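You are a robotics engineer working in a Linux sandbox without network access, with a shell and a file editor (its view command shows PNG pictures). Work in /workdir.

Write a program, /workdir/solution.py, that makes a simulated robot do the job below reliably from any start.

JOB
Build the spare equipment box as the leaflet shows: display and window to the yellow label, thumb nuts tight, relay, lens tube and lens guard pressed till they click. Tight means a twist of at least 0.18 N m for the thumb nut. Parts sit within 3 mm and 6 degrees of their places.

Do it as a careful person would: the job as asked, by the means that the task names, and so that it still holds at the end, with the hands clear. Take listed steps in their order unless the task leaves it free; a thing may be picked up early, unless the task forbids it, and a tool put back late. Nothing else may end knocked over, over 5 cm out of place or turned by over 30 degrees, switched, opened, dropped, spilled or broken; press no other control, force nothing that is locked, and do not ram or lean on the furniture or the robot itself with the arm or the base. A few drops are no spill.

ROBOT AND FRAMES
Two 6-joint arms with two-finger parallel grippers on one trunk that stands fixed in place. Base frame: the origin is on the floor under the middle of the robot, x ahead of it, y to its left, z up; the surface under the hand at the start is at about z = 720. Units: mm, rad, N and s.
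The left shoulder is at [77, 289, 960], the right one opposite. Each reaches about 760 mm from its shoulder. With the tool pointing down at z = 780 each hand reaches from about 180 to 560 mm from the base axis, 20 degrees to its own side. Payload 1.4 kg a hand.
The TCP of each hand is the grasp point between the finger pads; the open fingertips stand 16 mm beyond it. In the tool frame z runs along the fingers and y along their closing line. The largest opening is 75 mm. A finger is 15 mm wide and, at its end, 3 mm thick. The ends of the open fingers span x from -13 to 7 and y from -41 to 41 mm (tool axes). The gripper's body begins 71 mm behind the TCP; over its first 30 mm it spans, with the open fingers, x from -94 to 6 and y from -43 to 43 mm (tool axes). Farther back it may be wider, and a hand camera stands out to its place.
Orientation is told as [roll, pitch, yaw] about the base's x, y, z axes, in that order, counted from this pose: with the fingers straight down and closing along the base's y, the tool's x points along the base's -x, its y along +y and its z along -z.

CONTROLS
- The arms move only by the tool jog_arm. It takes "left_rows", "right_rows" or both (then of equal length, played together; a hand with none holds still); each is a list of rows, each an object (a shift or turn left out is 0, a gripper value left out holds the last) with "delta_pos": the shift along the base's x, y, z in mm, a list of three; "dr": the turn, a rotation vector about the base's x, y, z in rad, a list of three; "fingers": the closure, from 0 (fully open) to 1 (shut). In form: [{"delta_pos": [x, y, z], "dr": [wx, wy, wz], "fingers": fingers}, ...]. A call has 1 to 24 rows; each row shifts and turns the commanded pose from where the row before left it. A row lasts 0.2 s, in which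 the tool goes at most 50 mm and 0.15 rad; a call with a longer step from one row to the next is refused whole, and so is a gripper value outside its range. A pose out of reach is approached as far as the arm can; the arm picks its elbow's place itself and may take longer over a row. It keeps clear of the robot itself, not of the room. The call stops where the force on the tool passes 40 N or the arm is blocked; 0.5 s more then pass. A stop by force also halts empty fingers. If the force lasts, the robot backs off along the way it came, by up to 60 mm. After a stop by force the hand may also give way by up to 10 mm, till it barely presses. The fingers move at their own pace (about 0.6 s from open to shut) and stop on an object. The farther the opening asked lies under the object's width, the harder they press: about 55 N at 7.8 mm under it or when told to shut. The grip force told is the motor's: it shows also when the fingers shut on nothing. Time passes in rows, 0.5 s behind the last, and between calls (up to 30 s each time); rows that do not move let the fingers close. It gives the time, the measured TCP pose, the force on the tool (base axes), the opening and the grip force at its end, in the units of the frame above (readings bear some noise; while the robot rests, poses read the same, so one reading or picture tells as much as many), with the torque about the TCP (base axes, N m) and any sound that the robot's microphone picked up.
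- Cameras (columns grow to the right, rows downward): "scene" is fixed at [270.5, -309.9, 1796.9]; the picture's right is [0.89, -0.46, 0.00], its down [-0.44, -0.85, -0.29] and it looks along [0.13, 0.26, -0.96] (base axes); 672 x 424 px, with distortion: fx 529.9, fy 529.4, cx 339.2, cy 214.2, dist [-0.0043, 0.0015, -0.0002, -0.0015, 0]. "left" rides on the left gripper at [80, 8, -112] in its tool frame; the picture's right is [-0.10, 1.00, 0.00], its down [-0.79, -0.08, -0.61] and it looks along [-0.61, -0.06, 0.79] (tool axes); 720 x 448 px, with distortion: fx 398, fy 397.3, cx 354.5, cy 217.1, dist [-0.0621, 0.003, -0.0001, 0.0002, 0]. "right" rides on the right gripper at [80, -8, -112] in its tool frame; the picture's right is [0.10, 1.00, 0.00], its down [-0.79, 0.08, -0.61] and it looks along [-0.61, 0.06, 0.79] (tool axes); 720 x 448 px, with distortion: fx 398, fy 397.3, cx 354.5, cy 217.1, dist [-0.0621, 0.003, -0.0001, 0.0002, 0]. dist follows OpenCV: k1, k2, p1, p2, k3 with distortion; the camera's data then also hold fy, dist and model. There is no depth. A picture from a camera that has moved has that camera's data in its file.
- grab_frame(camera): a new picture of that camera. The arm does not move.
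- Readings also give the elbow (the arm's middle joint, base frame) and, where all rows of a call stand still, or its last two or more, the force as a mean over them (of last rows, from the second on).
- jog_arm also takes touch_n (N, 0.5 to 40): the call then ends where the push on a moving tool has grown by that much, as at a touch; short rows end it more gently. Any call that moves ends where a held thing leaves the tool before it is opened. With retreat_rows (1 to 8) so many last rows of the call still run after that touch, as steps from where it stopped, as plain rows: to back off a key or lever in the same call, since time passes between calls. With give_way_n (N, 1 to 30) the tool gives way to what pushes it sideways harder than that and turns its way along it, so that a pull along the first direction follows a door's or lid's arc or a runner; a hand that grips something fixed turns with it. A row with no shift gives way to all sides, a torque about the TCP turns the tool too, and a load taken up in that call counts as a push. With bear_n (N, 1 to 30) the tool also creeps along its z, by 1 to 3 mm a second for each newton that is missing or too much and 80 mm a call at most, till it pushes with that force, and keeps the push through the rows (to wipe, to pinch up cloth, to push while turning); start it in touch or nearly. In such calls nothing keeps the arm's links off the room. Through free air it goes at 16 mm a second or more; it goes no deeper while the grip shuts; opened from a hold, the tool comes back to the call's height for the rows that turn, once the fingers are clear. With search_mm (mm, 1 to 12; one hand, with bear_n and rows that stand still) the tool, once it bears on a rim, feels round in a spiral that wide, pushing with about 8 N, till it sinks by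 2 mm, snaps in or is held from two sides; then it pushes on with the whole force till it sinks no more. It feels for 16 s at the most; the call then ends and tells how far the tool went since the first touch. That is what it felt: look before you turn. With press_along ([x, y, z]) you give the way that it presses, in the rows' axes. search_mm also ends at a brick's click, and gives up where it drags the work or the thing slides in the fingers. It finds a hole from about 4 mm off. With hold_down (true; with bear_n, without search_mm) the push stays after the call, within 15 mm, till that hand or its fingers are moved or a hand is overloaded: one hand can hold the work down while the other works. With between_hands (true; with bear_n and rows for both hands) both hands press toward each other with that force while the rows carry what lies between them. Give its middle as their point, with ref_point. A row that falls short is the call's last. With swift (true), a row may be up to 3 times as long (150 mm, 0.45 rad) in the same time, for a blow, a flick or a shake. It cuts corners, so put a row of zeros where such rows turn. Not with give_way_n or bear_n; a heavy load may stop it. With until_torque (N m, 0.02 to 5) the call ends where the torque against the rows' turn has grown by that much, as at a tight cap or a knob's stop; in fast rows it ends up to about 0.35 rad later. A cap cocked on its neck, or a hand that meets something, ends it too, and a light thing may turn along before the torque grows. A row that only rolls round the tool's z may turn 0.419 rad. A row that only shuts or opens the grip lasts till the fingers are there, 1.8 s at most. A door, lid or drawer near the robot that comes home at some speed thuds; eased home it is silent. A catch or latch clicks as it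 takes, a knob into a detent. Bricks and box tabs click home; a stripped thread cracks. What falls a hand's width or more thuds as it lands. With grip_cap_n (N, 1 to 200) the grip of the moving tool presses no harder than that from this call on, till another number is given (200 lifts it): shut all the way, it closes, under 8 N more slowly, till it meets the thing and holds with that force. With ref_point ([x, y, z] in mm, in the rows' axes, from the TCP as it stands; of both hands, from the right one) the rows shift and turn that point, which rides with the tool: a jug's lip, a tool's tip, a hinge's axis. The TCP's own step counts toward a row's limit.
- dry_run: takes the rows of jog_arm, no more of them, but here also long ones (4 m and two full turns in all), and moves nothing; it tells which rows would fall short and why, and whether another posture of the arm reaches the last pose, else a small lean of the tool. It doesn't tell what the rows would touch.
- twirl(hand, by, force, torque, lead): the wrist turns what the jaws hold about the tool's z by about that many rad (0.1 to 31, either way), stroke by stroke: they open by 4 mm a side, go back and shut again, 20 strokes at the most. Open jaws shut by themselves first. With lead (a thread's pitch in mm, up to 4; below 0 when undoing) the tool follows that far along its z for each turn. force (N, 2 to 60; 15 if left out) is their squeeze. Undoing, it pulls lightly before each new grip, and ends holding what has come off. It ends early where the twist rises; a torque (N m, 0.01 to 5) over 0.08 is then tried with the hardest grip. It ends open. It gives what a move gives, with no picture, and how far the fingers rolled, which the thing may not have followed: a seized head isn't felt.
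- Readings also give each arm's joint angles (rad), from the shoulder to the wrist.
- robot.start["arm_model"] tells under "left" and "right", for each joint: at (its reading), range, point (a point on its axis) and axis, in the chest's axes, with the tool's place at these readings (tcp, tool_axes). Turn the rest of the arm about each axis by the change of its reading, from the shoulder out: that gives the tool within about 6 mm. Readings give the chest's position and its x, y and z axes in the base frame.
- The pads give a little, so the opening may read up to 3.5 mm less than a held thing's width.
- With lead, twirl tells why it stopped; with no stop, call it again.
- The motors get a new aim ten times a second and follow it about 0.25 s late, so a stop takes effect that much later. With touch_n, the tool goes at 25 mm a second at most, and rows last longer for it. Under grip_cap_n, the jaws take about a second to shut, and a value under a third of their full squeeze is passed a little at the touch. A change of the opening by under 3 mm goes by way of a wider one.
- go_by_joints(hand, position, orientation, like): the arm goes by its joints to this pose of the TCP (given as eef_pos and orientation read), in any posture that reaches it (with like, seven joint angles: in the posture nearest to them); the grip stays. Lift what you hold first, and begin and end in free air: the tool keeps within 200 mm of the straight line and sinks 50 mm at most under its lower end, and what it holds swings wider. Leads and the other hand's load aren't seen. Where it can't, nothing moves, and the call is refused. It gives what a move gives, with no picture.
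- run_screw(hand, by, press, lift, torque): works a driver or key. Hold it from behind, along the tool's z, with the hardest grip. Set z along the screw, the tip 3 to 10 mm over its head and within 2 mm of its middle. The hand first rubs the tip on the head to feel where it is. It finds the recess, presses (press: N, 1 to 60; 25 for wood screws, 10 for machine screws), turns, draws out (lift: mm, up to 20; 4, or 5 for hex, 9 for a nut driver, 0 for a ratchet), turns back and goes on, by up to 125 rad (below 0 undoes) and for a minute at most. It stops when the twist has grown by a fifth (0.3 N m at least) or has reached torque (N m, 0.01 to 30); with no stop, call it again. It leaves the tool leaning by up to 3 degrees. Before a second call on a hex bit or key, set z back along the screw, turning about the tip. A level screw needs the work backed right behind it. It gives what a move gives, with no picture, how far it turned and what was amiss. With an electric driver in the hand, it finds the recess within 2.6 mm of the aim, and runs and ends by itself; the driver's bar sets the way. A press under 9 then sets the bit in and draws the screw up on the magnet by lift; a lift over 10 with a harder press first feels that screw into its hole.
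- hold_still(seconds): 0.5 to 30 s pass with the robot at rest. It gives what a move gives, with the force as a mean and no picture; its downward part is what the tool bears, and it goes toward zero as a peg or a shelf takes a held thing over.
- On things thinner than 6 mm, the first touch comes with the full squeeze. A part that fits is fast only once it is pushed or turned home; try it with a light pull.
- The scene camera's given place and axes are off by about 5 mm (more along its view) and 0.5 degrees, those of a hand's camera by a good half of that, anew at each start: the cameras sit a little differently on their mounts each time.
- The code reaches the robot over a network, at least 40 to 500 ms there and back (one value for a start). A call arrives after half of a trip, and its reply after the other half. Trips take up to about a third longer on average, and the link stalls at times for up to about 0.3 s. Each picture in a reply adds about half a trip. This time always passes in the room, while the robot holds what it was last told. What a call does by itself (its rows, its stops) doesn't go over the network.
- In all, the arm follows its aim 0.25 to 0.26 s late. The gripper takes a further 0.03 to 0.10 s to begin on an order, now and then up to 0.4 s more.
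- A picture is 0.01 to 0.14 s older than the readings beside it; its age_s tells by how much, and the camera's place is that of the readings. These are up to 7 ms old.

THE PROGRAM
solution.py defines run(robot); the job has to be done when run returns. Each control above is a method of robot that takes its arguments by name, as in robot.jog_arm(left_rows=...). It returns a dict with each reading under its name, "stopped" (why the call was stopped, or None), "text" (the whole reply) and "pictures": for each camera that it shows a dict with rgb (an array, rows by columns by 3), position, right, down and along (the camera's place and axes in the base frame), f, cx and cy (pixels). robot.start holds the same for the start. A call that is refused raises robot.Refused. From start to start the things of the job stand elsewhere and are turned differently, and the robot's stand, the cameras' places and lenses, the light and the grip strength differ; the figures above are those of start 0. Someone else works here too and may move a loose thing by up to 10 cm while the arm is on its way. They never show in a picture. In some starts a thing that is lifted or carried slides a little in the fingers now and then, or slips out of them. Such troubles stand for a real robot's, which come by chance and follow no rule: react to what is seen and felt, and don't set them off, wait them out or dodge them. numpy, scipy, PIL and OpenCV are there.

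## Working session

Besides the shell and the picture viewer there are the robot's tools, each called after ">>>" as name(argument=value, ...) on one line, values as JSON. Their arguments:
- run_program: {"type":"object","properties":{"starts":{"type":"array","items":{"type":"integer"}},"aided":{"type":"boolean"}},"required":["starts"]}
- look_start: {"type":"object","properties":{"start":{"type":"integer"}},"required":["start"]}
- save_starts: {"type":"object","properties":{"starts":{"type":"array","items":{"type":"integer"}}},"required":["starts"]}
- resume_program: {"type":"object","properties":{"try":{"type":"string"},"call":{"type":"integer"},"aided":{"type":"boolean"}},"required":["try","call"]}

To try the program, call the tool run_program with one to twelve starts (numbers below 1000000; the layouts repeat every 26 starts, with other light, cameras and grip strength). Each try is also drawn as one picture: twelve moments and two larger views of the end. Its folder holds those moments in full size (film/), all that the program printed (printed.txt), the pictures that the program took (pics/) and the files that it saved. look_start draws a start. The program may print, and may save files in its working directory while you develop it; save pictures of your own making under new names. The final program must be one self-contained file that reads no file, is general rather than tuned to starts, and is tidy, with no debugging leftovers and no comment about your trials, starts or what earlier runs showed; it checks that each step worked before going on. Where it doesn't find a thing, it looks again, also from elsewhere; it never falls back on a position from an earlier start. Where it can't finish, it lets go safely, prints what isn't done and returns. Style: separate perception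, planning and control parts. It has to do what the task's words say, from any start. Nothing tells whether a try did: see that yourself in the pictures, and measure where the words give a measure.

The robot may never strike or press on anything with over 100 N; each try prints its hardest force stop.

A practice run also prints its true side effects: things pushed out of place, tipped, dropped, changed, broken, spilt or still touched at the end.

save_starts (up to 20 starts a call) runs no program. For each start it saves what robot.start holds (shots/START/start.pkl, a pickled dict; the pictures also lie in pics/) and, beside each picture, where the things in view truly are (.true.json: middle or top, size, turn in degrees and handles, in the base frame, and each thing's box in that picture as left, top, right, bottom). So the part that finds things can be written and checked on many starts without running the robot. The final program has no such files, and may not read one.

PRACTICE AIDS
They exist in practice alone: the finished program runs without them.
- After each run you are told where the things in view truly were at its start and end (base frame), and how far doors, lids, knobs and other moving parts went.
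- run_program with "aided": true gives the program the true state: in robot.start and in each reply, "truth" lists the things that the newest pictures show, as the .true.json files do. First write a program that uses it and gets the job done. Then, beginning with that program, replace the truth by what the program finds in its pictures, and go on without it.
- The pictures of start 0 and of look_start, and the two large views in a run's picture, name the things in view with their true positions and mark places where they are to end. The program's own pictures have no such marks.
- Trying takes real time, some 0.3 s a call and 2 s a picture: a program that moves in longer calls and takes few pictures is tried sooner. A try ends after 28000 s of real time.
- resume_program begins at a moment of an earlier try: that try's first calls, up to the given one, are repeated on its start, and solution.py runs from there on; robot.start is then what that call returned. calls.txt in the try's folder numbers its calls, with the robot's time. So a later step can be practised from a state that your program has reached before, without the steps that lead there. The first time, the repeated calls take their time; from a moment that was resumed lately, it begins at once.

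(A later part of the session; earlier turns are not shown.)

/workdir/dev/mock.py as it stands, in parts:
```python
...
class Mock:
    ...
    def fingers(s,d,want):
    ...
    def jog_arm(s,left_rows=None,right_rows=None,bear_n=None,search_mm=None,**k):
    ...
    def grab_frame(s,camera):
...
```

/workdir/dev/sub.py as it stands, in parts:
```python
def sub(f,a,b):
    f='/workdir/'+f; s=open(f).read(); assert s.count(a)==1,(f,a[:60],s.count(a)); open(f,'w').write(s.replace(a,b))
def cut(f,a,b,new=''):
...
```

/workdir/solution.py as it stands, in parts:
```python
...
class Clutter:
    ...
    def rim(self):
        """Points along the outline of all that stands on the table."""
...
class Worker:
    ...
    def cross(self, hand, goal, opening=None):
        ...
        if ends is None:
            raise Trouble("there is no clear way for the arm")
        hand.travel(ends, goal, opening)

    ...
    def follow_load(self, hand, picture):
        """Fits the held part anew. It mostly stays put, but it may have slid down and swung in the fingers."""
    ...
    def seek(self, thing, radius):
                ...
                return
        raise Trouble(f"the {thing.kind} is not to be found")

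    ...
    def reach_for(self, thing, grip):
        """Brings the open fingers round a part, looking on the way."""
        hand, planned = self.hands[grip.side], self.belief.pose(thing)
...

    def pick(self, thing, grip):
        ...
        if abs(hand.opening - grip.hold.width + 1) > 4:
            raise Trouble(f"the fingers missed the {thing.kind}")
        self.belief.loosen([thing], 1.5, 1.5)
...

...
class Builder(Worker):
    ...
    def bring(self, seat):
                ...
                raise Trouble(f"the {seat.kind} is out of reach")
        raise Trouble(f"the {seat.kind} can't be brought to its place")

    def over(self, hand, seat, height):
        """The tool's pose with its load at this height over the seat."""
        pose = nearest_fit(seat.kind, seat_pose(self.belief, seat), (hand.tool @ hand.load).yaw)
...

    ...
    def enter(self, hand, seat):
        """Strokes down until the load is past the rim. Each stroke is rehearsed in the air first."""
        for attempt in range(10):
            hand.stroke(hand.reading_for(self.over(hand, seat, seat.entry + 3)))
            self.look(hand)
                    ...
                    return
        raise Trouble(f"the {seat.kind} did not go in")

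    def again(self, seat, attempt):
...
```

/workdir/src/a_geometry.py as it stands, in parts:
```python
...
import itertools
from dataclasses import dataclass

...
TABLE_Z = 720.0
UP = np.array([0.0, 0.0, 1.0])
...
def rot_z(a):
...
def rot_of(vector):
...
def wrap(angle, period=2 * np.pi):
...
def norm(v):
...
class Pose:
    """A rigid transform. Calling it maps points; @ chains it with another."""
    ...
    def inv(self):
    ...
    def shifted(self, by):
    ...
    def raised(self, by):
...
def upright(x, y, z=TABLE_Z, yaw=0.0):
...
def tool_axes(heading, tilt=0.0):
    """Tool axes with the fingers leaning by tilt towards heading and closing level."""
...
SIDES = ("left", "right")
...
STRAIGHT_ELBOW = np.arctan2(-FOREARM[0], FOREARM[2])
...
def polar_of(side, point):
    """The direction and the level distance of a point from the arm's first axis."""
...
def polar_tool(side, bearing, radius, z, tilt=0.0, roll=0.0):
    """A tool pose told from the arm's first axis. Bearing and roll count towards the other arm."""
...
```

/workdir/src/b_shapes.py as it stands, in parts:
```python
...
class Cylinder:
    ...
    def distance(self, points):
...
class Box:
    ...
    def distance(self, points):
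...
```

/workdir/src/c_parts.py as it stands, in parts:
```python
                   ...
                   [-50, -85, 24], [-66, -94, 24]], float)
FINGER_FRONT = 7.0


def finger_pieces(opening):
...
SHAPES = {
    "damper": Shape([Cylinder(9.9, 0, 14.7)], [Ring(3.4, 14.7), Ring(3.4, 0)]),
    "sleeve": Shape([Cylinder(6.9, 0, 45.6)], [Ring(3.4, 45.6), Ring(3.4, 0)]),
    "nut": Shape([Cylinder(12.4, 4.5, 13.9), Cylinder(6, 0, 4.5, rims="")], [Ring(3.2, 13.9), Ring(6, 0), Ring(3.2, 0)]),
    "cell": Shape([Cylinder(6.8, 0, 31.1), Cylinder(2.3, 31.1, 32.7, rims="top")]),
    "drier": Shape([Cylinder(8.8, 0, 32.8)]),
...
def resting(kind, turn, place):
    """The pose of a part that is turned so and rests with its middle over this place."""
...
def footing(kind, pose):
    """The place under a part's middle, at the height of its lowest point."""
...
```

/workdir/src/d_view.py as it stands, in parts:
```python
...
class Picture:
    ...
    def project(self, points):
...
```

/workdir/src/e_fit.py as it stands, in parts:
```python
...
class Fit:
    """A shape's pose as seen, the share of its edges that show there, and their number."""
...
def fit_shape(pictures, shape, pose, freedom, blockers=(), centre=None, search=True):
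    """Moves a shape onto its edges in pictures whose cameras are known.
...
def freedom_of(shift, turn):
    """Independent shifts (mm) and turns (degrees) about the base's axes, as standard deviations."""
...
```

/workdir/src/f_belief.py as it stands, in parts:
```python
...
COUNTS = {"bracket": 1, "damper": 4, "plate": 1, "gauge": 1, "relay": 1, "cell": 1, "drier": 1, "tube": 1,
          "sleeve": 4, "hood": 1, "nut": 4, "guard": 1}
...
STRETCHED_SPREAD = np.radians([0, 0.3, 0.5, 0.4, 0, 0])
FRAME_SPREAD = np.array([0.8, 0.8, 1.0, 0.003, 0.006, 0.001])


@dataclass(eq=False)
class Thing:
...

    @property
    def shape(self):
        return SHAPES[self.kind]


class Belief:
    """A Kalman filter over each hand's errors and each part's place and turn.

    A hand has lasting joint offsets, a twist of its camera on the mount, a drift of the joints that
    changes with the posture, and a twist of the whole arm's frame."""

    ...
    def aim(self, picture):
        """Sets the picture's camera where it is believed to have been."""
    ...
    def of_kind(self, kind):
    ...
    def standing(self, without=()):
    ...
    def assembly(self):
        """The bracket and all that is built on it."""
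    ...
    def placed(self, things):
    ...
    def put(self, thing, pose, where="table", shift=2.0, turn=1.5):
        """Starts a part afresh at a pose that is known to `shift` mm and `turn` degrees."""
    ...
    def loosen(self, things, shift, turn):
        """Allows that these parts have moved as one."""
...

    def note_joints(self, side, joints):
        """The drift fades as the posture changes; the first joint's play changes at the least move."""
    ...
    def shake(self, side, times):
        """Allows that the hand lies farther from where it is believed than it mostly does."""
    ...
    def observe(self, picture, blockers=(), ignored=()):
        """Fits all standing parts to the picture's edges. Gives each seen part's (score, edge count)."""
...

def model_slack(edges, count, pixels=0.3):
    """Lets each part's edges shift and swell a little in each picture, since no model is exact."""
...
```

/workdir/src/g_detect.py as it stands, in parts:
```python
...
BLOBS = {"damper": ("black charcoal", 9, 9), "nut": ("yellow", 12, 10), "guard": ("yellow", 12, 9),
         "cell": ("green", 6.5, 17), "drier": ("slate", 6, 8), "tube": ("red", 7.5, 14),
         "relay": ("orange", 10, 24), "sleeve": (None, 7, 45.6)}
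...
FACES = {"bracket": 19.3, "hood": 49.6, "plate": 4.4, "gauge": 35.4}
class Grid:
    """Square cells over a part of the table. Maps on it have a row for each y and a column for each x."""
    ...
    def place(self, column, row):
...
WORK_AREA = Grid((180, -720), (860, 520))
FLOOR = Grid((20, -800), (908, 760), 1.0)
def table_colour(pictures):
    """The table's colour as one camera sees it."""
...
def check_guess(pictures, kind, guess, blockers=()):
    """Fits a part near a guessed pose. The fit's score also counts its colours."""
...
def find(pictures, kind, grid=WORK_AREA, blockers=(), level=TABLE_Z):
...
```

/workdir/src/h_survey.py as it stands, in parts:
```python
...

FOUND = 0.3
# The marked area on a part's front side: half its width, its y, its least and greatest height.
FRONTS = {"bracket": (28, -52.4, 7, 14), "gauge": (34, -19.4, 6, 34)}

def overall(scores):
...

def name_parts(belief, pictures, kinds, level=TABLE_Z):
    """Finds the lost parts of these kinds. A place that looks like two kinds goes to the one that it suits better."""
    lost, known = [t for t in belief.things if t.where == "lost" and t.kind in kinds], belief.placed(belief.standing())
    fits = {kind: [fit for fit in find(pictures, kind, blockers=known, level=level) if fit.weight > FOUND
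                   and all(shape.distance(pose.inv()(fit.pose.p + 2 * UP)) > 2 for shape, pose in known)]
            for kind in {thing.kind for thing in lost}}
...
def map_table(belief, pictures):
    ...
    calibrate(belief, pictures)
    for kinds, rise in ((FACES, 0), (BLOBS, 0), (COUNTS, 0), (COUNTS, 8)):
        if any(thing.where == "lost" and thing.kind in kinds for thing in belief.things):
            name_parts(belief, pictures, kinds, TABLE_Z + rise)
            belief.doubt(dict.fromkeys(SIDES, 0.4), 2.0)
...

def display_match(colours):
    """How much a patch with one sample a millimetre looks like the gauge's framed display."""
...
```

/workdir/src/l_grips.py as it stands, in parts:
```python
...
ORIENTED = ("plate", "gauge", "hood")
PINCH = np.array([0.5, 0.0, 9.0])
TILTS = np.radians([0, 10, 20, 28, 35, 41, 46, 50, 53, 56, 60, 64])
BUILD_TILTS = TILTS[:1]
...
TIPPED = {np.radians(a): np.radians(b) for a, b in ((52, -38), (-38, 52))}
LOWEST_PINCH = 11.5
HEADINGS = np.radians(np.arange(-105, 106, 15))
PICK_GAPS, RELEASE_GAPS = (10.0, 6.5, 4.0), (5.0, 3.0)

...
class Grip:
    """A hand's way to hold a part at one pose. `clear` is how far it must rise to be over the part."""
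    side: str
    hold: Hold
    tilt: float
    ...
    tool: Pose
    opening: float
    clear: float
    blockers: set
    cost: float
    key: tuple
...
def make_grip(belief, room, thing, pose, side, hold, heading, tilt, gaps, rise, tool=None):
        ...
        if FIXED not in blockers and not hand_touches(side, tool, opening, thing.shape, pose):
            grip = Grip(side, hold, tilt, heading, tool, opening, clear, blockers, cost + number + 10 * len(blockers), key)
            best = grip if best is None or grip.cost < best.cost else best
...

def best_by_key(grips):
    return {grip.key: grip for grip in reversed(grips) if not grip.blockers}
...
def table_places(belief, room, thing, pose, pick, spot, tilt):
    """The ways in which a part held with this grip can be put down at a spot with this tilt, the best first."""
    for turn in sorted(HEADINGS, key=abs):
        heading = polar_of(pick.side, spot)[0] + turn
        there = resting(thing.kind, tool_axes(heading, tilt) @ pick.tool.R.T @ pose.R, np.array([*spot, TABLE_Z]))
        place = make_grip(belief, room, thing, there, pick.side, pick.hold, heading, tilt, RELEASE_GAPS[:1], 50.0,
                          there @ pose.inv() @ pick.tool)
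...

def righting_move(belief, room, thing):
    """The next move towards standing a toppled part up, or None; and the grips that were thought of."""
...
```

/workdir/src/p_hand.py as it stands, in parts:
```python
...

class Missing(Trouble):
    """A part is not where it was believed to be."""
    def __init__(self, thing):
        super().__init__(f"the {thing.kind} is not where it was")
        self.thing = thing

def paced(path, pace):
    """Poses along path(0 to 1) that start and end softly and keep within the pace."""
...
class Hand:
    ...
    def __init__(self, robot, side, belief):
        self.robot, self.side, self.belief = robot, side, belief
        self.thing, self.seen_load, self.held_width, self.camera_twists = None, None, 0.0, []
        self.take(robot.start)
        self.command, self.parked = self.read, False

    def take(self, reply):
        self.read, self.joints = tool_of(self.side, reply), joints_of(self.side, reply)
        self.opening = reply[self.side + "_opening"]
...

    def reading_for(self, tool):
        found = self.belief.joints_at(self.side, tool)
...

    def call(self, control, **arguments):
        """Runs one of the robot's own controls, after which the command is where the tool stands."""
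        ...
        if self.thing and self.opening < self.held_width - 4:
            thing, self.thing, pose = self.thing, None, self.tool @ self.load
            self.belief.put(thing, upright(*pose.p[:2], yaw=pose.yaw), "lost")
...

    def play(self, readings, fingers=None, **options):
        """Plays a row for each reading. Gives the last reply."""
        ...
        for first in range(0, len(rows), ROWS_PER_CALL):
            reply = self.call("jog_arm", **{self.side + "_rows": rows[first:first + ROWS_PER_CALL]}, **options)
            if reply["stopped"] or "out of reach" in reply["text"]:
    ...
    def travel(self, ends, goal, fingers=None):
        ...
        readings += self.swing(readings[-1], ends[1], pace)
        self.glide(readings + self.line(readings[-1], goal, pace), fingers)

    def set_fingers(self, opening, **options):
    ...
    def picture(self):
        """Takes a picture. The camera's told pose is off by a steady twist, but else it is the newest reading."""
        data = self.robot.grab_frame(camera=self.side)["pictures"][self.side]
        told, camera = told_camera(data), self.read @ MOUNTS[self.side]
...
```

View /tmp/a.png

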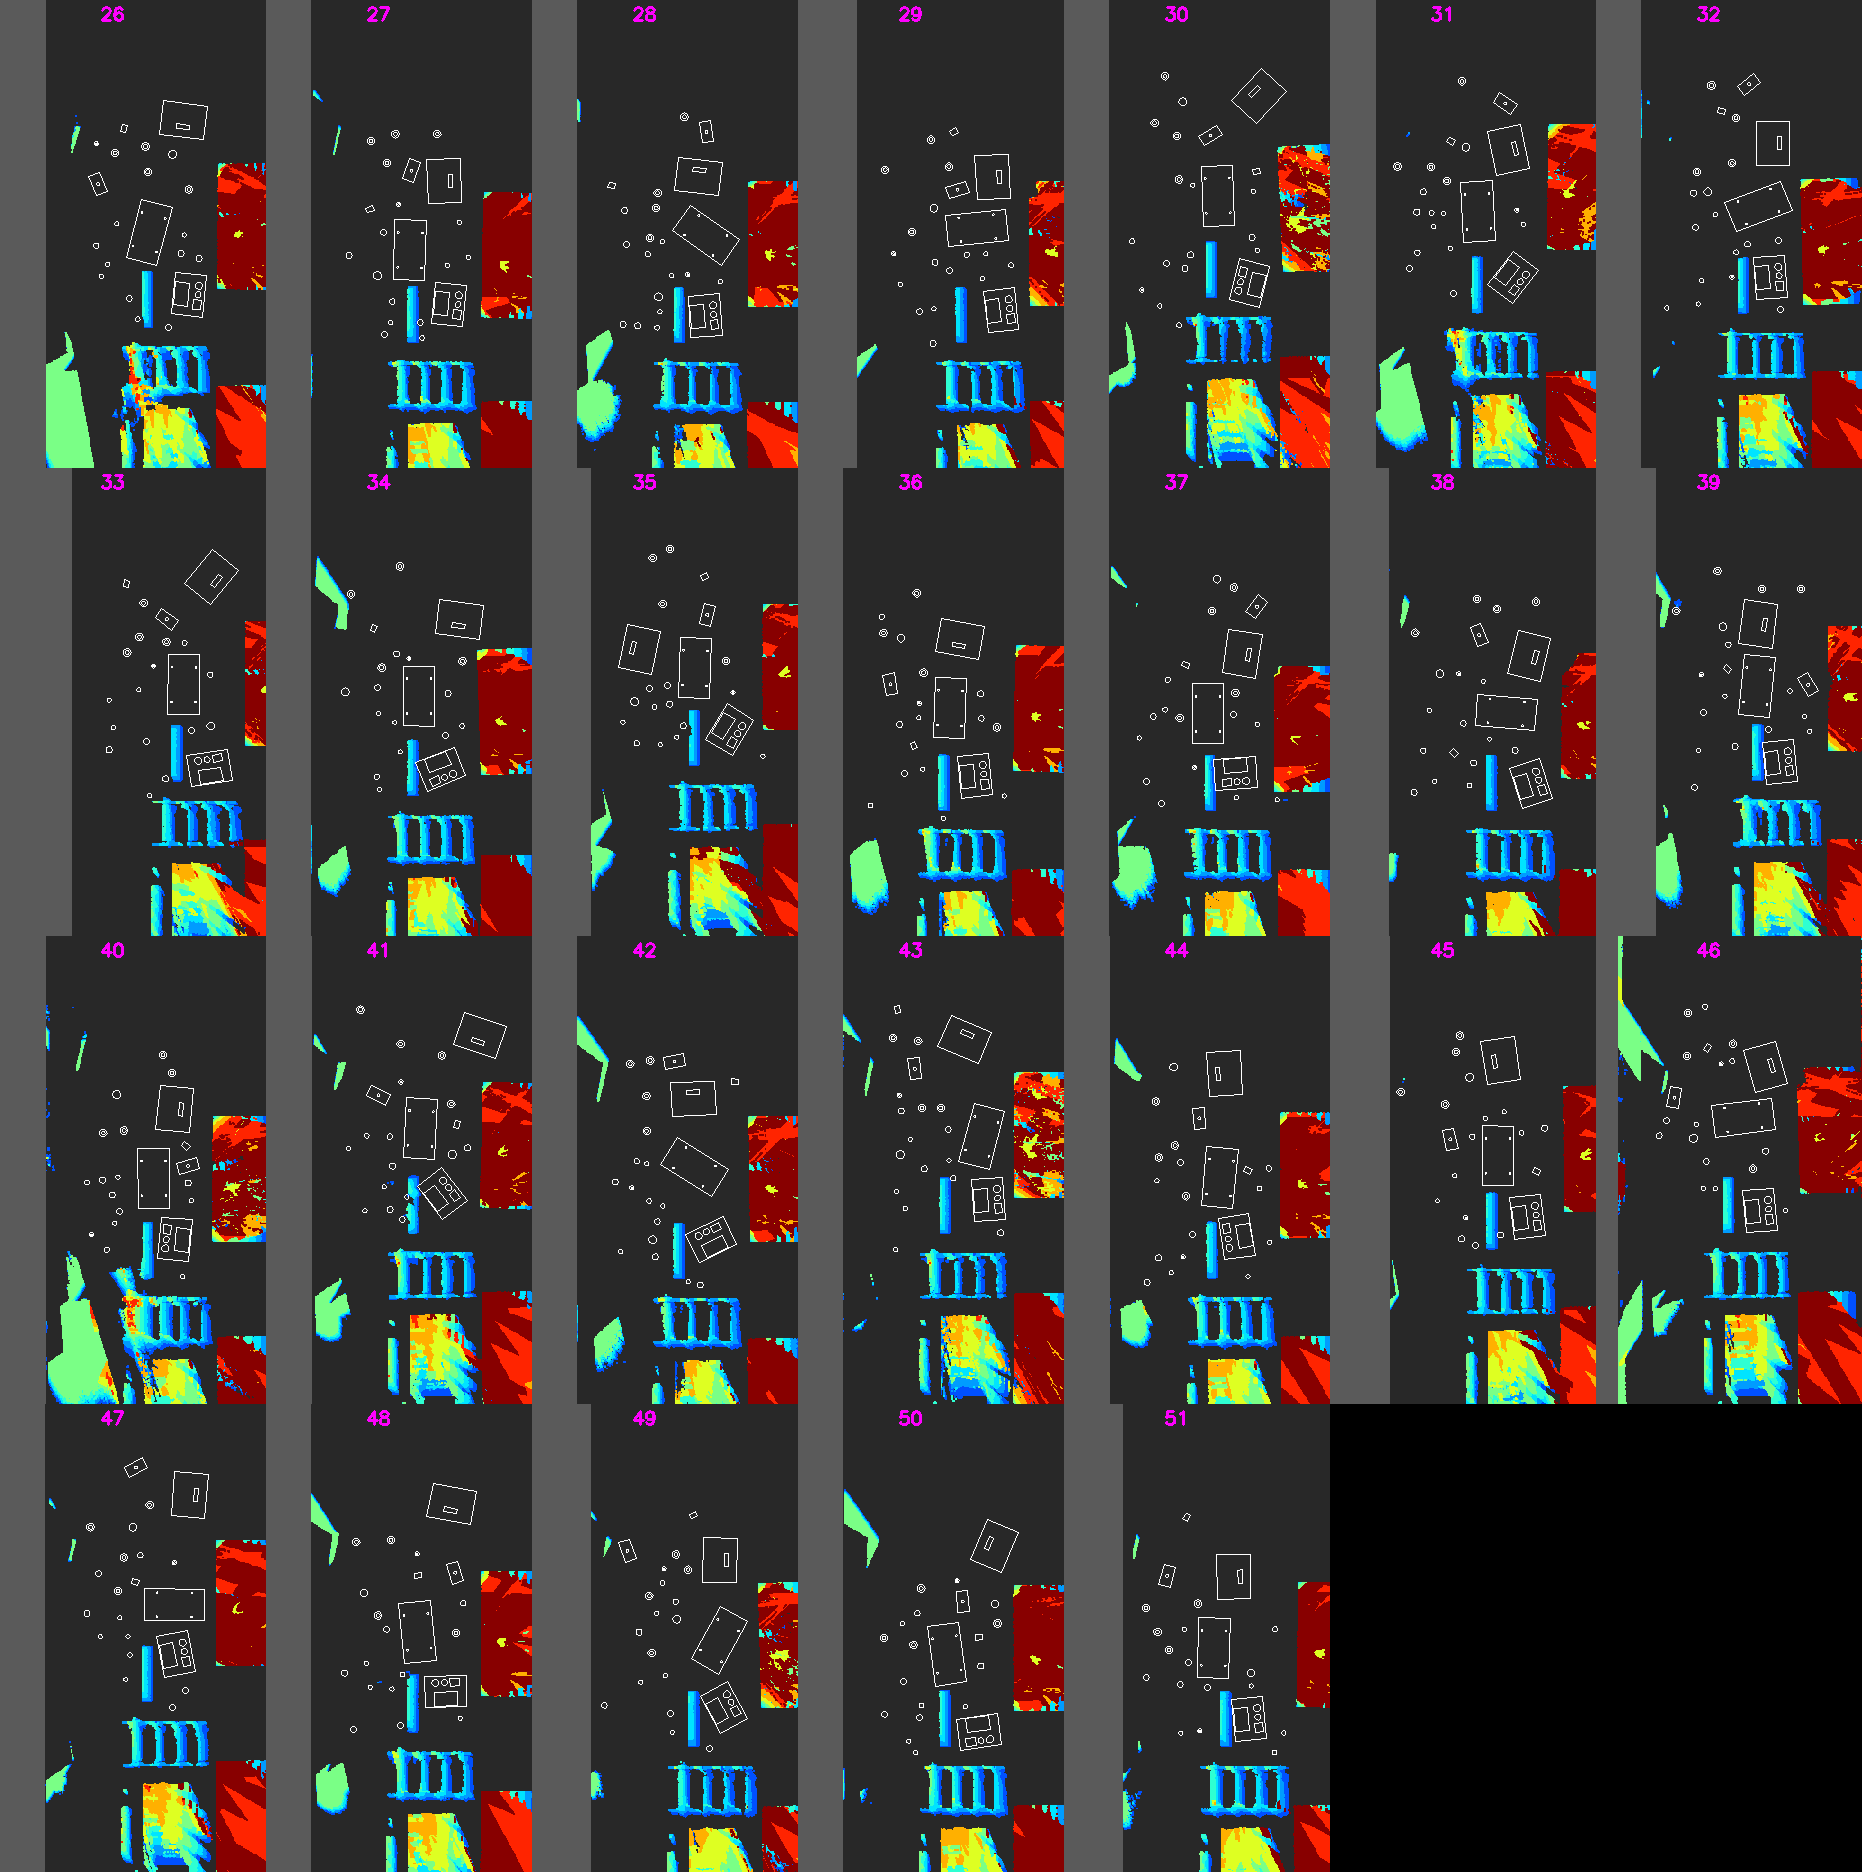

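```bash
cd /workdir; cat > /tmp/p.py <<'EOF'
exec(open('/workdir/dev/sub.py').read())
f='src/p_hand.py'
cut(f,'class Missing(Trouble):','def paced','')
sub(f,'''        self.command, self.parked = self.read, False

    def take(self, reply):
''','''        self.command, self.parked, self.safe_level, self.clicks = self.read, False, 0.0, 0

    def listen(self, reply):
        heard = [line for line in reply["text"].splitlines() if "heard" in line]
        self.clicks += any(sound in line for line in heard for sound in ("snap", "click"))
        return reply

    def take(self, reply):
''')
cut(f,'    def call(self, control','    def play(','''    def jog(self, rows, **options):
        """Plays rows, after which the command is where the tool stands. Notices if the load has gone."""
        reply = self.listen(self.robot.jog_arm(**{self.side + "_rows": rows}, **options))
        self.take(reply)
        self.command, self.parked = self.read, False
        if self.thing and (self.opening < self.held_width - 4 or "left the tool" in (reply["stopped"] or "")):
            thing, self.thing, pose = self.thing, None, self.tool @ self.load
            self.belief.put(thing, upright(*pose(thing.shape.middle)[:2], yaw=pose.yaw), "lost")
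            raise Trouble(f"the {thing.kind} slipped from the fingers")
        return reply

''')
sub(f,'''self.call("jog_arm", **{self.side + "_rows": rows[first:first + ROWS_PER_CALL]}, **options)''','''self.jog(rows[first:first + ROWS_PER_CALL], **options)''')
sub(f,'''        self.glide(readings + self.line(readings[-1], goal, pace), fingers)
''','''        self.safe_level = 0.0
        self.glide(readings + self.line(readings[-1], goal, pace), fingers)
        self.safe_level = goal.p[2]

    def withdraw(self):
        """Rises straight back to the level at which its last travel ended, as far as the arm reaches."""
        for rise in np.arange(self.safe_level - self.tool.p[2], 3, -8):
            if joints_for(self.belief, self.side, self.tool.raised(rise)) is not None:
                return self.move(self.tool.raised(rise))
''')
sub(f,'''data = self.robot.grab_frame(camera=self.side)["pictures"]''','''data = self.listen(self.robot.grab_frame(camera=self.side))["pictures"]''')
EOF
python /tmp/p.py
cat > src/q_watcher.py <<'EOF'
# ======================================================================================
# Control: moving about and looking
# ======================================================================================

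# Tool poses as polar_tool takes them: bearing, radius, height, tilt, roll.
PARK = (-0.9, 250, 980)
SURVEY_VIEWS = [(-1.0, 260, 970, 0, 0.3), (-0.65, 230, 980, 0, 0), (-0.3, 215, 950, -0.2, 0), (0.15, 230, 980, 0, 0),
                (0.5, 215, 950, -0.2, 0), (0.95, 230, 980, 0, 0), (0.9, 330, 930, 0.3, 0.6), (0.6, 380, 950, 0.25, 0),
                (0.6, 420, 910, 0, -1.3), (0.55, 520, 900, 0.55, 0), (0.1, 520, 900, 0.55, 0), (0.15, 420, 910, 0, 1.3),
                (0.1, 380, 950, 0.25, 0), (-0.35, 520, 900, 0.55, 0), (-0.45, 380, 950, 0.25, 0)]


class Watcher:
    """Both hands and what their cameras have learnt of the table."""

    def __init__(self, robot):
        self.belief = Belief()
        self.hands = {side: Hand(robot, side, self.belief) for side in SIDES}
        self.clutter, self.table_colours = Clutter(*np.zeros((2, *FLOOR.size[::-1]), np.uint8)), {}

    def one(self, kind):
        return self.belief.of_kind(kind)[0]

    def room(self, without=None):
        return Room(self.clutter, {thing: self.belief.pose(thing) for thing in self.belief.standing([without])})

    def travel(self, hand, goal, opening=None):
        """Takes one hand to a pose in free air, with the other hand out of the way."""
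        for other in self.hands.values():
            if other is not hand:
                self.park(other)
        self.cross(hand, goal, opening)

    def cross(self, hand, goal, opening=None):
        load = hand.load(hand.thing.shape.skin) if hand.thing else ()
        ends = plan_route(self.belief, self.room(), hand.side, hand.tool, goal, max(hand.opening, opening or 0), load)
        if ends is None:
            raise Trouble("there is no clear way for the arm")
        hand.travel(ends, goal, opening)

    def park(self, hand):
        if not hand.parked:
            self.cross(hand, polar_tool(hand.side, *PARK))
            hand.parked = True

    def look(self, hand, ignored=()):
        """Takes a picture and learns from it; a second one if it agrees badly. Gives it and each seen part's score."""
        for last in (False, True):
            picture, kept = hand.picture(), (self.belief.mean.copy(), self.belief.cov.copy())
            picture.table = self.table_colours.get(hand.side)
            held = [(hand.thing.shape, picture.pose @ hand.seen_load)] if hand.thing else []
            scores = self.belief.observe(picture, held, ignored)
            if last or overall(scores) > 0.3 or sum(count for _, count in scores.values()) < 50:
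                break
            self.belief.mean, self.belief.cov = kept
            self.belief.shake(hand.side, 3)
        for thing, (score, count) in scores.items():
            thing.misses = 0 if score > 0.4 else thing.misses + (score < 0.2 and count > 25)
        if hand.thing:
            hand.seen_load = picture.pose.inv() @ follow_load(picture, hand.thing.shape, picture.pose @ hand.seen_load).pose
        return picture, scores

    def look_from(self, view, ignored=()):
        side, tool = view
        self.travel(self.hands[side], tool, 0)
        return self.look(self.hands[side], ignored)[0]

    def scan(self, turn):
        """Pictures of the whole table from both hands, with all bearings changed by turn."""
        return [self.look_from((side, polar_tool(side, bearing + turn, *rest))) for side in SIDES for bearing, *rest in SURVEY_VIEWS]

    def survey(self):
        """Learns the hands' errors, the places of the parts and what else stands on the table."""
        for turn in (0.0, 0.12, -0.12):
            pictures = self.scan(turn)
            self.table_colours = {side: table_colour([p for p in pictures if p.side == side]) for side in SIDES}
            for picture in pictures:
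                picture.table = self.table_colours[picture.side]
            if map_table(self.belief, pictures):
                break
        else:
            raise Trouble("the bracket is not to be found")
        self.clutter = Clutter(*clutter_map(pictures, self.belief.placed(self.belief.standing())))
        for thing in self.belief.standing():
            self.face(thing, pictures)
        if any(thing.where == "lost" for thing in self.belief.things):
            self.search_table()

    def search_table(self):
        """Looks over the whole table again for the parts that are lost."""
        lost = [thing for thing in self.belief.things if thing.where == "lost"]
        pictures = self.scan(np.random.default_rng().uniform(-0.15, 0.15))
        for thing in lost:
            fit = locate(self.belief, pictures, thing, WORK_AREA, LOW_LEVELS)
            if fit.weight > FOUND:
                self.adopt(thing, fit.pose, pictures)

    def seek(self, thing, radius=110.0):
        """Looks for a part round the place where it was, from several sides, and else all over the table."""
        centre, pictures = footing(thing.kind, self.belief.pose(thing)), []
        grid = Grid(centre[:2] - radius - thing.shape.radius, centre[:2] + radius + thing.shape.radius)
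        ignored = self.belief.assembly() if thing.kind == "bracket" else [thing]
        for view in viewpoints(self.belief, centre)[:5]:
            pictures.append(self.look_from(view, ignored))
            if len(pictures) > 1:
                fit = locate(self.belief, pictures, thing, grid, levels_near(self.belief, thing), seats_for(self.belief, thing))
                if fit.weight > (0.5 if len(pictures) < 4 else FOUND):
                    return self.adopt(thing, fit.pose, pictures)
        thing.where = "lost"
        self.search_table()
        if thing.where == "lost":
            raise Trouble(f"the {thing.kind} is not to be found")

    def adopt(self, thing, pose, pictures):
        """Takes a part to be at a pose where these pictures show it. The bracket takes along what is built on it."""
        if thing.kind == "bracket":
            old = self.belief.pose(thing)
            pose = upright(*pose.p, old.yaw + wrap(pose.yaw - old.yaw, np.pi))
            self.belief.move_assembly(pose)
        else:
            self.belief.put(thing, pose)
        self.clutter = self.clutter.without(pose(thing.shape.corners))
        self.belief.observe(pictures[-1])
        self.face(thing, pictures)

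    def face(self, thing, pictures):
        """Makes sure on which side a part has its front, if it has one, and looks from there if need be."""
        def evidence_in(some):
            return front_evidence(some, thing.kind, self.belief.pose(thing), self.belief.placed(self.belief.standing([thing])))

        if thing.kind in FRONTS and thing.lie is None:
            evidence = evidence_in(pictures)
            for view in side_views(self.belief, self.belief.pose(thing))[:5]:
                if abs(evidence) < 1.5:
                    evidence += evidence_in([self.look_from(view)])
            if abs(evidence) < 0.5:
                thing.misses = DOUBTED
            elif evidence < 0:
                self.belief.turn_round(thing)

    def find_strays(self):
        """Seeks each loose part that is lost or has failed to show where it was believed to be."""
        for thing in self.belief.things:
            if thing.where == "lost" or (thing.where == "table" and thing.misses >= DOUBTED):
                self.seek(thing)


EOF
cat > src/r_builder.py <<'EOF'
# ======================================================================================
# Control: taking and leaving parts
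# ======================================================================================

class Mover(Watcher):
    """Takes parts and puts them elsewhere on the table."""

    def reach_for(self, thing, grip):
        """Brings the open fingers round a part, looking on the way."""
        hand, planned = self.hands[grip.side], self.belief.pose(thing)
        self.travel(hand, lifted(self.belief, hand.side, grip.tool, grip.tool.p[2] + grip.clear + 30) or grip.tool.raised(grip.clear), grip.opening)
        for height in (grip.clear, 0):
            score, count = self.look(hand)[1].get(thing, (0, 0))
            if score < 0.3 and count > 8:
                thing.misses = DOUBTED
                raise Trouble(f"the {thing.kind} is not where it was")
            hand.move(followed(grip, planned, self.belief.pose(thing)).raised(height))
        return hand

    def grasp(self, thing, grip):
        """Shuts the fingers on a part and learns how it sits in them."""
        hand = self.reach_for(thing, grip)
        self.look(hand)
        hand.set_fingers(0)
        if abs(hand.opening - grip.hold.width + 1) > 4:
            hand.set_fingers(grip.opening)
            thing.misses = DOUBTED
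            raise Trouble(f"the fingers missed the {thing.kind}")
        self.belief.loosen([thing], 1.5, 1.5)
        picture, _ = self.look(hand)
        hand.thing, hand.seen_load, hand.held_width = thing, picture.pose.inv() @ self.belief.pose(thing), hand.opening
        hand.grip, thing.where = grip, "held"
        return hand

    def pick(self, thing, grip):
        hand = self.grasp(thing, grip)
        hand.move(hand.tool.raised(20))
        return hand

    def let_go(self, hand, pose, where, opening):
        """Opens the fingers; the part is then taken to be at this pose."""
        thing, hand.thing = hand.thing, None
        self.belief.put(thing, pose, where, *((0.7, 0.5) if where == "built" else (2.0, 1.5)))
        hand.set_fingers(opening)

    def put_down(self, move):
        hand = self.hands[move.pick.side]
        self.travel(hand, hand.tool_for(move.pose.raised(20)))
        self.look(hand)
        hand.move(hand.tool_for(move.pose.raised(3)))
        hand.move(hand.tool_for(move.pose.raised(-1.5)), SLOW)
        self.let_go(hand, Pose((*hand.carried.p[:2], move.pose.p[2]), move.pose.R), "table", move.place.opening)
        hand.move(hand.tool.raised(min(move.place.clear + 11, 50)))
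        score, count = self.look(hand)[1].get(move.thing, (0, 0))
        if score < 0.4 and count > 8:
            self.seek(move.thing)

    def carry(self, move):
        self.pick(move.thing, move.pick)
        self.put_down(move)

    def set_aside(self, hand):
        """Puts what a hand holds down on a free spot, the way it was taken up."""
        move = return_move(self.belief, self.room(), hand.thing, hand.grip, hand.load)
        if move is None:
            raise Trouble(f"there is no free spot for the {hand.thing.kind}")
        self.put_down(move)

    def make_way(self, thing, picks, reserved=(), busy=()):
        """Clears away a part that keeps the fingers from this one."""
        for grip in picks:
            if grip.blockers and all(other.where == "table" and other.kind != "bracket" and other not in busy for other in grip.blockers):
                return self.clear_away(min(grip.blockers, key=lambda other: other.shape.radius), reserved, (*busy, thing))
        raise Trouble(f"the {thing.kind} is out of reach")

    def clear_away(self, thing, reserved=(), busy=()):
        room = self.room(thing)
        picks = grips_at(self.belief, room, thing, self.belief.pose(thing))
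        move = table_move(self.belief, room, thing, picks, reserved=reserved)
        if move:
            self.carry(move)
        else:
            self.make_way(thing, picks, reserved, busy)

    def draw_bracket(self):
        """Pulls the bracket by a stud to where the hands reach it well, once the way is clear."""
        bracket = self.one("bracket")
        for _ in range(12):
            self.find_strays()
            drag = plan_drag(self.belief, self.room(bracket), bracket)
            if drag is None:
                return
            for thing in sorted(drag.blockers, key=lambda other: self.belief.pose(other).p[0]):
                self.clear_away(thing, drag.swept())
            if not drag.blockers:
                self.pull(bracket, drag)

    def pull(self, bracket, drag):
        hand = self.reach_for(bracket, drag.grips[0])
        bracket.misses = DOUBTED
        hand.set_fingers(0, grip_cap_n=18)
        try:
            readings = [hand.command]
            for grip in drag.grips[1:]:
                goal = hand.reading_for(grip.tool)
                readings += [between(readings[-1], goal, share) for share in (0.5, 1)]
            if not hand.play(eased(hand.side, readings))["stopped"]:
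                behind = np.clip((readings[-1].p - hand.read.p) * (1, 1, 0), -25, 25)
                hand.play([hand.command.shifted(behind * share) for share in (0.25, 0.5, 0.75, 1)])
            hand.move(hand.tool, SLOW)
        finally:
            hand.set_fingers(drag.grips[-1].opening, grip_cap_n=200)
        stud = np.array([*drag.grips[0].hold.at, 0])
        pose = min(drag.poses, key=lambda pose: norm(pose(stud) - hand.tool(PINCH)))
        self.belief.put(bracket, pose.shifted((hand.tool(PINCH) - pose(stud)) * (1, 1, 0)))
        hand.move(hand.tool.raised(90))
        self.seek(bracket, 50)


EOF
cat > src/s_steps.py <<'EOF'
# ======================================================================================
# Control: the steps of the job
# ======================================================================================

SEATED = 2.5
NUT_REST, NUT_PITCH, NUT_OPENING = 6.0, 1.0, 35.0
# Readings of the twist on a nut, which hold the wrist's friction: where it begins to bear, enough, aimed at.
NUT_BEARS, NUT_TIGHT, NUT_AIM = 0.25, 0.29, 0.38


class Builder(Mover):
    """Fits the parts in the leaflet's order and checks each of them."""

    def __init__(self, robot):
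        super().__init__(robot)
        self.refusal, self.todo = robot.Refused, [seat for step in LEAFLET for seat in step]

    def build(self):
        self.persist(self.survey)
        self.persist(self.draw_bracket)
        while self.todo:
            self.persist(self.fit, self.todo[0])
            done = self.todo.pop(0)
            if done.finish == "screw" and self.todo[0].finish != "screw":
                for seat in LEAFLET[-2]:
                    self.persist(self.fit, seat)

    def persist(self, step, *arguments, tries=7):
        """Runs a step, and after a mishap frees the hands and runs it again."""
        for left in reversed(range(tries)):
            try:
                self.free_hands()
                return step(*arguments)
            except (Trouble, self.refusal) as trouble:
                if not left:
                    raise Trouble(str(trouble)) from trouble

    def free_hands(self):
        for hand in self.hands.values():
            hand.withdraw()
            if hand.thing:
                self.set_aside(hand)

    def stand_clear(self):
        self.free_hands()
        for hand in self.hands.values():
            self.park(hand)

    def fit(self, seat):
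        """Puts a part on its seat, or takes hold of the one that is there, and makes it fast."""
        self.find_strays()
        thing = occupant(self.belief, seat)
        hand = self.retake(thing, seat) if thing else self.insert(seat)
        thing = hand.thing
        if seat.finish == "screw":
            self.screw(hand, seat)
        else:
            self.push_home(hand, seat)
        hand.move(hand.tool.raised(max(seat.entry, hand.grip.clear) + 10))
        self.check_seated(hand, thing, seat)

    def bring(self, seat):
        """Stands up and moves parts until one for this seat can be taken straight to it. Gives that move."""
        for _ in range(10):
            self.find_strays()
            pose = seat_pose(self.belief, seat)
            move, thing, picks = next_move(self.belief, self.room, seat, pose)
            if move and move.pose is pose:
                return move
            if move:
                self.carry(move)
            else:
                self.make_way(thing, picks)
        raise Trouble(f"the {seat.kind} can't be brought to its place")

    def retake(self, thing, seat):
        grips = best_by_key(grips_at(self.belief, self.room(thing), thing, self.belief.pose(thing), BUILD_TILTS, RELEASE_GAPS, 25.0))
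        if not grips:
            raise Trouble(f"the {thing.kind} on its seat is out of reach")
        return self.grasp(thing, min(grips.values(), key=lambda grip: grip.cost))

    def insert(self, seat):
        """Takes a part to its seat and lets it in past the rim."""
        move = self.bring(seat)
        hand = self.pick(move.thing, move.pick)
        hand.grip.opening = move.place.opening
        pose = nearest_fit(seat.kind, move.pose, (move.place.tool @ hand.load).yaw)
        self.travel(hand, hand.tool_for(pose.raised(seat.entry + 22)))
        score, count = self.look(hand)[1].get(self.one("bracket"), (0, 0))
        if score < 0.2 and count > 25:
            self.one("bracket").misses = DOUBTED
            raise Trouble("the bracket is not where it was")
        self.enter(hand, seat)
        return hand

    def over(self, hand, seat, height):
        """The tool's pose with its load at this height over the seat."""
        return hand.tool_for(nearest_fit(seat.kind, seat_pose(self.belief, seat), hand.carried.yaw).raised(height))

    def height(self, hand, seat):
        return float(hand.carried.p[2] - seat_pose(self.belief, seat).p[2])

    def enter(self, hand, seat):
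        """Strokes down until the load is past the rim. Each stroke is rehearsed in the air first.

        If the first strokes fail, the later ones try a ring round the aim."""
        for attempt in range(10):
            aside = rot_z(2.4 * attempt) @ (1.2 * (attempt > 2), 0, 0)
            for depth in (0, 11):
                hand.stroke(hand.reading_for(self.over(hand, seat, seat.entry + 3).shifted(aside)), depth)
                self.look(hand)
            if self.height(hand, seat) < seat.entry - 2.5 and (seat.finish == "screw" or self.sink(hand, seat)):
                return
        raise Trouble(f"the {seat.kind} did not go in")

    def lower(self, hand, seat, height, pace=SLOW, **options):
        """Goes straight down to this height, keeping the level push that the arm has."""
        start = hand.tool
        first = hand.reading_for(start)
        push = (hand.command.p - first.p) * (1, 1, 0)
        hand.play([reading.shifted(push) for reading in hand.line(first, start.raised(height - self.height(hand, seat)), pace)], **options)

    def sink(self, hand, seat):
        """Lowers the load onto its seat. If it hangs on the way, lifts it out again and gives False."""
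        if self.height(hand, seat) > 10:
            self.lower(hand, seat, 6, (8.0, 0.02), touch_n=15)
        if self.height(hand, seat) < 13:
            self.lower(hand, seat, -4)
        self.belief.loosen(self.belief.assembly(), 0.7, 0.3)
        self.look(hand)
        if self.height(hand, seat) < (SEATED if seat.finish == "rest" else seat.entry - 2.5):
            return True
        hand.move(hand.tool.raised(seat.entry + 4 - self.height(hand, seat)))
        return False

    def push_home(self, hand, seat):
        """Presses a part that has to click until it has, and lets go of the load on its seat."""
        if seat.finish == "click":
            for force in (22, 30, 30):
                hand.play([hand.command] * 10, bear_n=force)
                if hand.clicks:
                    break
            self.belief.loosen(self.belief.assembly(), 0.7, 0.3)
            self.look(hand)
        elif self.height(hand, seat) > SEATED and not self.sink(hand, seat):
            self.enter(hand, seat)
        thing, height = hand.thing, self.height(hand, seat)
        pose = nearest_fit(seat.kind, seat_pose(self.belief, seat), hand.carried.yaw)
        self.let_go(hand, pose.raised(height * (height > SEATED)), "built", hand.grip.opening)
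        if seat.finish == "click" and not hand.clicks:
            raise Trouble(f"the {thing.kind} did not click")

    def check_seated(self, hand, thing, seat):
        picture, scores = self.look(hand)
        score, count = scores.get(thing, (0, 0))
        if score < 0.3 and count > 15:
            thing.where, thing.misses = "table", DOUBTED
            raise Trouble(f"the {thing.kind} does not show on its seat")

    def screw(self, hand, seat):
        """Rolls the held nut down its stud stroke by stroke, till the twist rises and it can be tightened."""
        nut, base = hand.thing, seat_pose(self.belief, seat)
        if self.height(hand, seat) > NUT_REST + 1:
            self.lower(hand, seat, NUT_REST - 2)
        hand.thing = None
        self.belief.put(nut, base.raised(np.clip(self.height_of(hand, base), 0, NUT_REST)), "built", 0.7, 0.5)
        low, high = roll_range(self.belief, hand.side, base)
        try:
            turned = 0.0
            for stroke in itertools.count():
                reply, angle = self.roll(hand, nut, low, 1.5, until_torque=NUT_BEARS)
                turned, nut.z = turned - angle, max(nut.z + NUT_PITCH * angle / (2 * np.pi), base.p[2])
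                self.regrip(hand, nut, min(high, low + 1.6) if reply["stopped"] else high, look=stroke % 3 == 0)
                if reply["stopped"] and self.tighten(hand, nut):
                    nut.z = base.p[2]
                    return
                if turned * NUT_PITCH / (2 * np.pi) > NUT_REST + 3 or stroke > 50:
                    raise Trouble("the nut does not get tight")
        finally:
            hand.set_fingers(NUT_OPENING)

    def height_of(self, hand, base):
        return float(hand.carried.p[2] - base.p[2])

    def roll(self, hand, nut, to, press=0.0, step=0.14, **options):
        """Rolls the hand round the nut to an angle from the arm's bearing. Gives the reply and the angle rolled."""
        def angle():
            return wrap(np.arctan2(-hand.tool.R[1, 0], -hand.tool.R[0, 0]) - polar_of(hand.side, pose.p)[0])

        pose = self.belief.pose(nut)
        start = angle()
        angles = np.linspace(start, to, int(abs(to - start) / step) + 2)[1:]
        reply = hand.play([hand.reading_for(nut_tool(hand.side, pose.raised(-press), a)) for a in angles], **options)
        return reply, angle() - start

    def regrip(self, hand, nut, to, look):
        hand.set_fingers(NUT_OPENING)
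        self.roll(hand, nut, to)
        if look:
            self.belief.loosen(self.belief.assembly(), 0.5, 0.3)
            self.look(hand)
        hand.set_fingers(0)
        if abs(hand.opening - HOLDS["nut"][0].width + 1) > 4:
            nut.where, nut.misses = "table", DOUBTED
            raise Trouble("the fingers missed the nut")

    def tighten(self, hand, nut):
        """Turns on in small steps, reading the twist at rest after each. Gives whether it got high enough."""
        pose, twists = self.belief.pose(nut), []
        start = wrap(np.arctan2(-hand.tool.R[1, 0], -hand.tool.R[0, 0]) - polar_of(hand.side, pose.p)[0])
        for angle in start - 0.07 * np.arange(1, 13):
            twists.append(hand.play([hand.reading_for(nut_tool(hand.side, pose, angle))] * 3)[hand.side + "_moment"][2])
            if np.mean(twists[-2:]) > NUT_AIM:
                break
        hand.play([hand.reading_for(nut_tool(hand.side, pose, angle + 0.12))])
        return np.convolve(twists, (0.5, 0.5)).max() > NUT_TIGHT


def run(robot):
    builder = Builder(robot)
    try:
        builder.build()
    except Trouble as trouble:
        print(f"Stopped: {trouble}. Not fitted: {', '.join(seat.kind for seat in builder.todo)}.")
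    try:
        builder.persist(builder.stand_clear, tries=3)
    except Trouble as trouble:
        print(f"The hands could not be taken clear: {trouble}.")


EOF
cat > /tmp/p.py <<'EOF'
exec(open('/workdir/dev/sub.py').read())
f='src/p_hand.py'
sub(f,'''        self.thing, self.seen_load, self.held_width, self.camera_twists = None, None, 0.0, []
''','''        self.thing, self.grip, self.seen_load, self.held_width, self.camera_twists = None, None, None, 0.0, []
''')
sub(f,'''    def reading_for(self, tool):''','''    @property
    def carried(self):
        """The held part's pose."""
        return self.tool @ self.load

    def tool_for(self, pose):
        """The tool's pose at which the held part has this one."""
        return pose @ self.load.inv()

    def reading_for(self, tool):''')
sub(f,'self.thing, None, self.tool @ self.load','self.thing, None, self.carried')
sub('src/r_builder.py','''        hand.grip, thing.where = grip, "held"
''','''        hand.grip, hand.clicks, thing.where = grip, 0, "held"
''')
f='src/f_belief.py'
sub(f,'''    def note_joints(self''','''    def move_assembly(self, pose):
        """Puts the bracket at this pose, and all that is built on it along with it."""
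        things = self.assembly()
        change = pose @ self.pose(things[0]).inv()
        for thing in things:
            self.put(thing, change @ self.pose(thing), "table" if thing is things[0] else "built", 0.5, 0.3)
        self.loosen(things, 2.0, 1.5)

    def turn_round(self, thing):
        """Gives a part half a turn where it stands."""
        if thing.kind == "bracket":
            self.move_assembly(self.pose(thing) @ Pose(R=rot_z(np.pi)))
        else:
            self.mean[thing.slot.stop - 1] += np.pi

    def note_joints(self''')
sub(f,'''FRAME_SPREAD = np.array([0.8, 0.8, 1.0, 0.003, 0.006, 0.001])
''','''FRAME_SPREAD = np.array([0.8, 0.8, 1.0, 0.003, 0.006, 0.001])
DOUBTED = 2
''')
sub(f,'''def model_slack(''','''def follow_load(picture, shape, pose):
    """Fits a held part anew. It mostly stays put, but it may have slid down and swung in the fingers."""
    def fit(shift, turn, search=True):
        freedom = np.kron(np.eye(2), picture.tool.R) @ freedom_of(shift, turn)
        return fit_shape([picture], shape, pose, freedom, centre=picture.tool(PINCH), search=search)

    best = fit((0.3, 0.3, 0.3), (0.2, 0.5, 0.2), search=False)
    for shift, turn, margin in (((0.5, 0.3, 4.5), (0.3, 2, 0.3), 0.05), ((3, 0.3, 6), (0.3, 9, 0.3), 0.2)):
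        slid = fit(shift, turn)
        if slid.score > best.score + margin and norm(picture.project(slid.pose(shape.middle)) - picture.project(pose(shape.middle))) > 1.5:
            best = slid
        if best.score > 0.5:
            break
    return best


def model_slack(''')
sub('src/l_grips.py','PINCH = np.array([0.5, 0.0, 9.0])\n','')
sub('src/c_parts.py','FINGER_FRONT = 7.0\n','FINGER_FRONT = 7.0\nPINCH = np.array([0.5, 0.0, 9.0])\n')
f='src/l_grips.py'
sub(f,'''def best_by_key(grips):''','''def followed(grip, planned, pose):
    """The tool's pose for a grip that was planned with the part at another pose."""
    if grip.hold.across is None:
        return grip.tool.shifted(pose((*grip.hold.at, 0)) - planned((*grip.hold.at, 0)))
    return pose @ planned.inv() @ grip.tool


def nut_tool(side, pose, angle):
    """The tool's pose on a nut, rolled by an angle from the arm's bearing."""
    return grip_tool(HOLDS["nut"][0], pose.raised(0.5), polar_of(side, pose.p)[0] + angle, 0.0)


def roll_range(belief, side, pose):
    """The least and the greatest angle to which the hand can roll round a nut at this pose."""
    def limit(angles):
        joints = (joints_for(belief, side, nut_tool(side, pose.raised(NUT_REST), angle)) for angle in angles)
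        count = len(list(itertools.takewhile(lambda q: q is not None and q[2] > STRAIGHT_ELBOW + 0.25, joints)))
        return angles[max(count - 1, 0)]

    return limit(np.linspace(-0.4, -1.6, 13)), limit(np.linspace(0.4, 1.6, 13))


def best_by_key(grips):''')
sub(f,'LOWEST_PINCH = 11.5\n','''LOWEST_PINCH = 11.5
NUT_REST, NUT_PITCH, NUT_OPENING = 6.0, 1.0, 35.0
''')
sub('src/s_steps.py','NUT_REST, NUT_PITCH, NUT_OPENING = 6.0, 1.0, 35.0\n','')
sub(f,'''def righting_move(''','''def return_move(belief, room, thing, grip, load):
    """The move that puts a held part on a free spot the way it was taken up, or None."""
    pose = grip.tool @ load
    pose = Pose(pose.p, rot_of(np.cross(pose.R @ grip.up, UP)) @ pose.R)
    grip = replace(grip, tool=pose @ load.inv())
    spots = free_spots(room, thing, grip.side, [grip.side], (), pose.p)
    return next((move for spot in spots for move in table_places(belief, room, thing, pose, grip, spot, grip.tilt)), None)


def righting_move(''')
sub(f,'''`clear` is how far it must rise to be over the part."""''','''
    `up` is the upward direction in the part's frame, `clear` how far the hand must rise to be over the part."""''')
sub(f,'''    """A hand's way to hold a part at one pose. 
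''','''    """A hand's way to hold a part at one pose.

''')
sub(f,'''    opening: float
    clear: float
''','''    opening: float
    up: np.ndarray
    clear: float
''')
sub(f,'tool, opening, clear, blockers,','tool, opening, pose.R[2], clear, blockers,')
sub(f,'''    for turn in sorted(HEADINGS, key=abs):
        heading = polar_of(pick.side, spot)[0] + turn
        there = resting(thing.kind, tool_axes(heading, tilt) @ pick.tool.R.T @ pose.R, np.array([*spot, TABLE_Z]))
''','''    for turn in sorted(HEADINGS, key=abs):
        heading = polar_of(pick.side, spot)[0] + turn
        there = resting(thing.kind, tool_axes(heading, tilt) @ tool_axes(pick.heading, pick.tilt).T @ pose.R, np.array([*spot, TABLE_Z]))
''')
sub('src/a_geometry.py','from dataclasses import dataclass','from dataclasses import dataclass, replace')
f='src/n_leaflet.py'
open('/workdir/'+f,'a').write('''def seats_for(belief, thing):
    """The poses at which a loose part would lie had it fallen into a seat of its kind."""
    seats = [seat for step in LEAFLET for seat in step if seat.kind == thing.kind and belief.of_kind(seat.base)[0] in belief.assembly()]
    return [seat_pose(belief, seat).raised(rise) for seat in seats if occupant(belief, seat) in (None, thing)
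            for rise in ((0,) if seat.finish == "rest" else (0, 5))]


def occupant(belief, seat):
    """The part that stands in this seat, past its rim and turned the right way, or None."""
    goal = seat_pose(belief, seat)
    for thing in belief.of_kind(seat.kind):
        pose = belief.pose(thing)
        if (thing in belief.standing() and thing.lie is None and norm((pose.p - goal.p)[:2]) < 3.5 and -4 < pose.p[2] - goal.p[2] < seat.entry
                and abs(wrap(pose.yaw - nearest_fit(seat.kind, goal, pose.yaw).yaw)) < 0.1):
            return thing
    return None


def next_move(belief, room_without, seat, pose):
    """The next move towards filling a seat at this pose, or None; the part it is about, and its grips."""
    options = []
    for thing in sorted((t for t in belief.of_kind(seat.kind) if t.where == "table"), key=lambda t: norm(belief.pose(t).p - pose.p)):
        room = room_without(thing)
        move, picks = seating_move(belief, room, thing, pose, seat.entry + 25) if thing.lie is None else righting_move(belief, room, thing)
        options.append((move, thing, picks))
        if move and move.pose is pose:
            return options[-1]
    return max(options, key=lambda option: (bool(option[0]), bool(option[2])))


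''')
f='src/h_survey.py'
sub(f,'def display_match(','''def levels_near(belief, thing):
    """The heights on which a part may have come to rest round the place where it was."""
    under = [t for t in belief.standing([thing]) if t.kind in FACES and norm((belief.pose(t).p - belief.pose(thing).p)[:2]) < t.shape.radius + 60]
    return LOW_LEVELS + [t.z + FACES[t.kind] for t in under if thing.kind != "bracket"]


def locate(belief, pictures, thing, grid, levels, guesses=()):
    """The best fit of a part that may stand or lie on any of these levels, or at one of the guessed poses."""
    kind = thing.kind
    others = belief.placed(belief.standing(belief.assembly() if kind == "bracket" else [thing]))
    fits = [check_guess(pictures, kind, guess, others) for guess in guesses]
    for level in levels:
        fits += find(pictures, kind, grid, others, level)
    return max((fit for fit in fits if is_free(kind, fit.pose, others)), key=lambda fit: fit.weight, default=Fit(None))


def display_match(''')
sub(f,'def name_parts(','''def is_free(kind, pose, placed):
    """Whether no known part is in the place of this one."""
    points = pose(SHAPES[kind].middle + 0.5 * (SHAPES[kind].corners - SHAPES[kind].middle))
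    return all((shape.distance(there.inv()(points)) < 0).mean() < 0.3 for shape, there in placed)


def name_parts(''')
sub(f,'''if fit.weight > FOUND
                   and all(shape.distance(pose.inv()(fit.pose.p + 2 * UP)) > 2 for shape, pose in known)]''','''if fit.weight > FOUND and is_free(kind, fit.pose, known)]''')
sub(f,'FOUND = 0.3\n','''FOUND = 0.3
LOW_LEVELS = [TABLE_Z, TABLE_Z + 8]
''')
sub(f,'''    for kinds, rise in ((FACES, 0), (BLOBS, 0), (COUNTS, 0), (COUNTS, 8)):''','''    for kinds, level in ((FACES, TABLE_Z), (BLOBS, TABLE_Z), *((COUNTS, level) for level in LOW_LEVELS)):''')
sub(f,'kinds, TABLE_Z + rise)','kinds, level)')
EOF
python /tmp/p.py; python - <<'EOF'
exec(open('/workdir/dev/lib.py').read())
EOF
```

```text
(no output)
```

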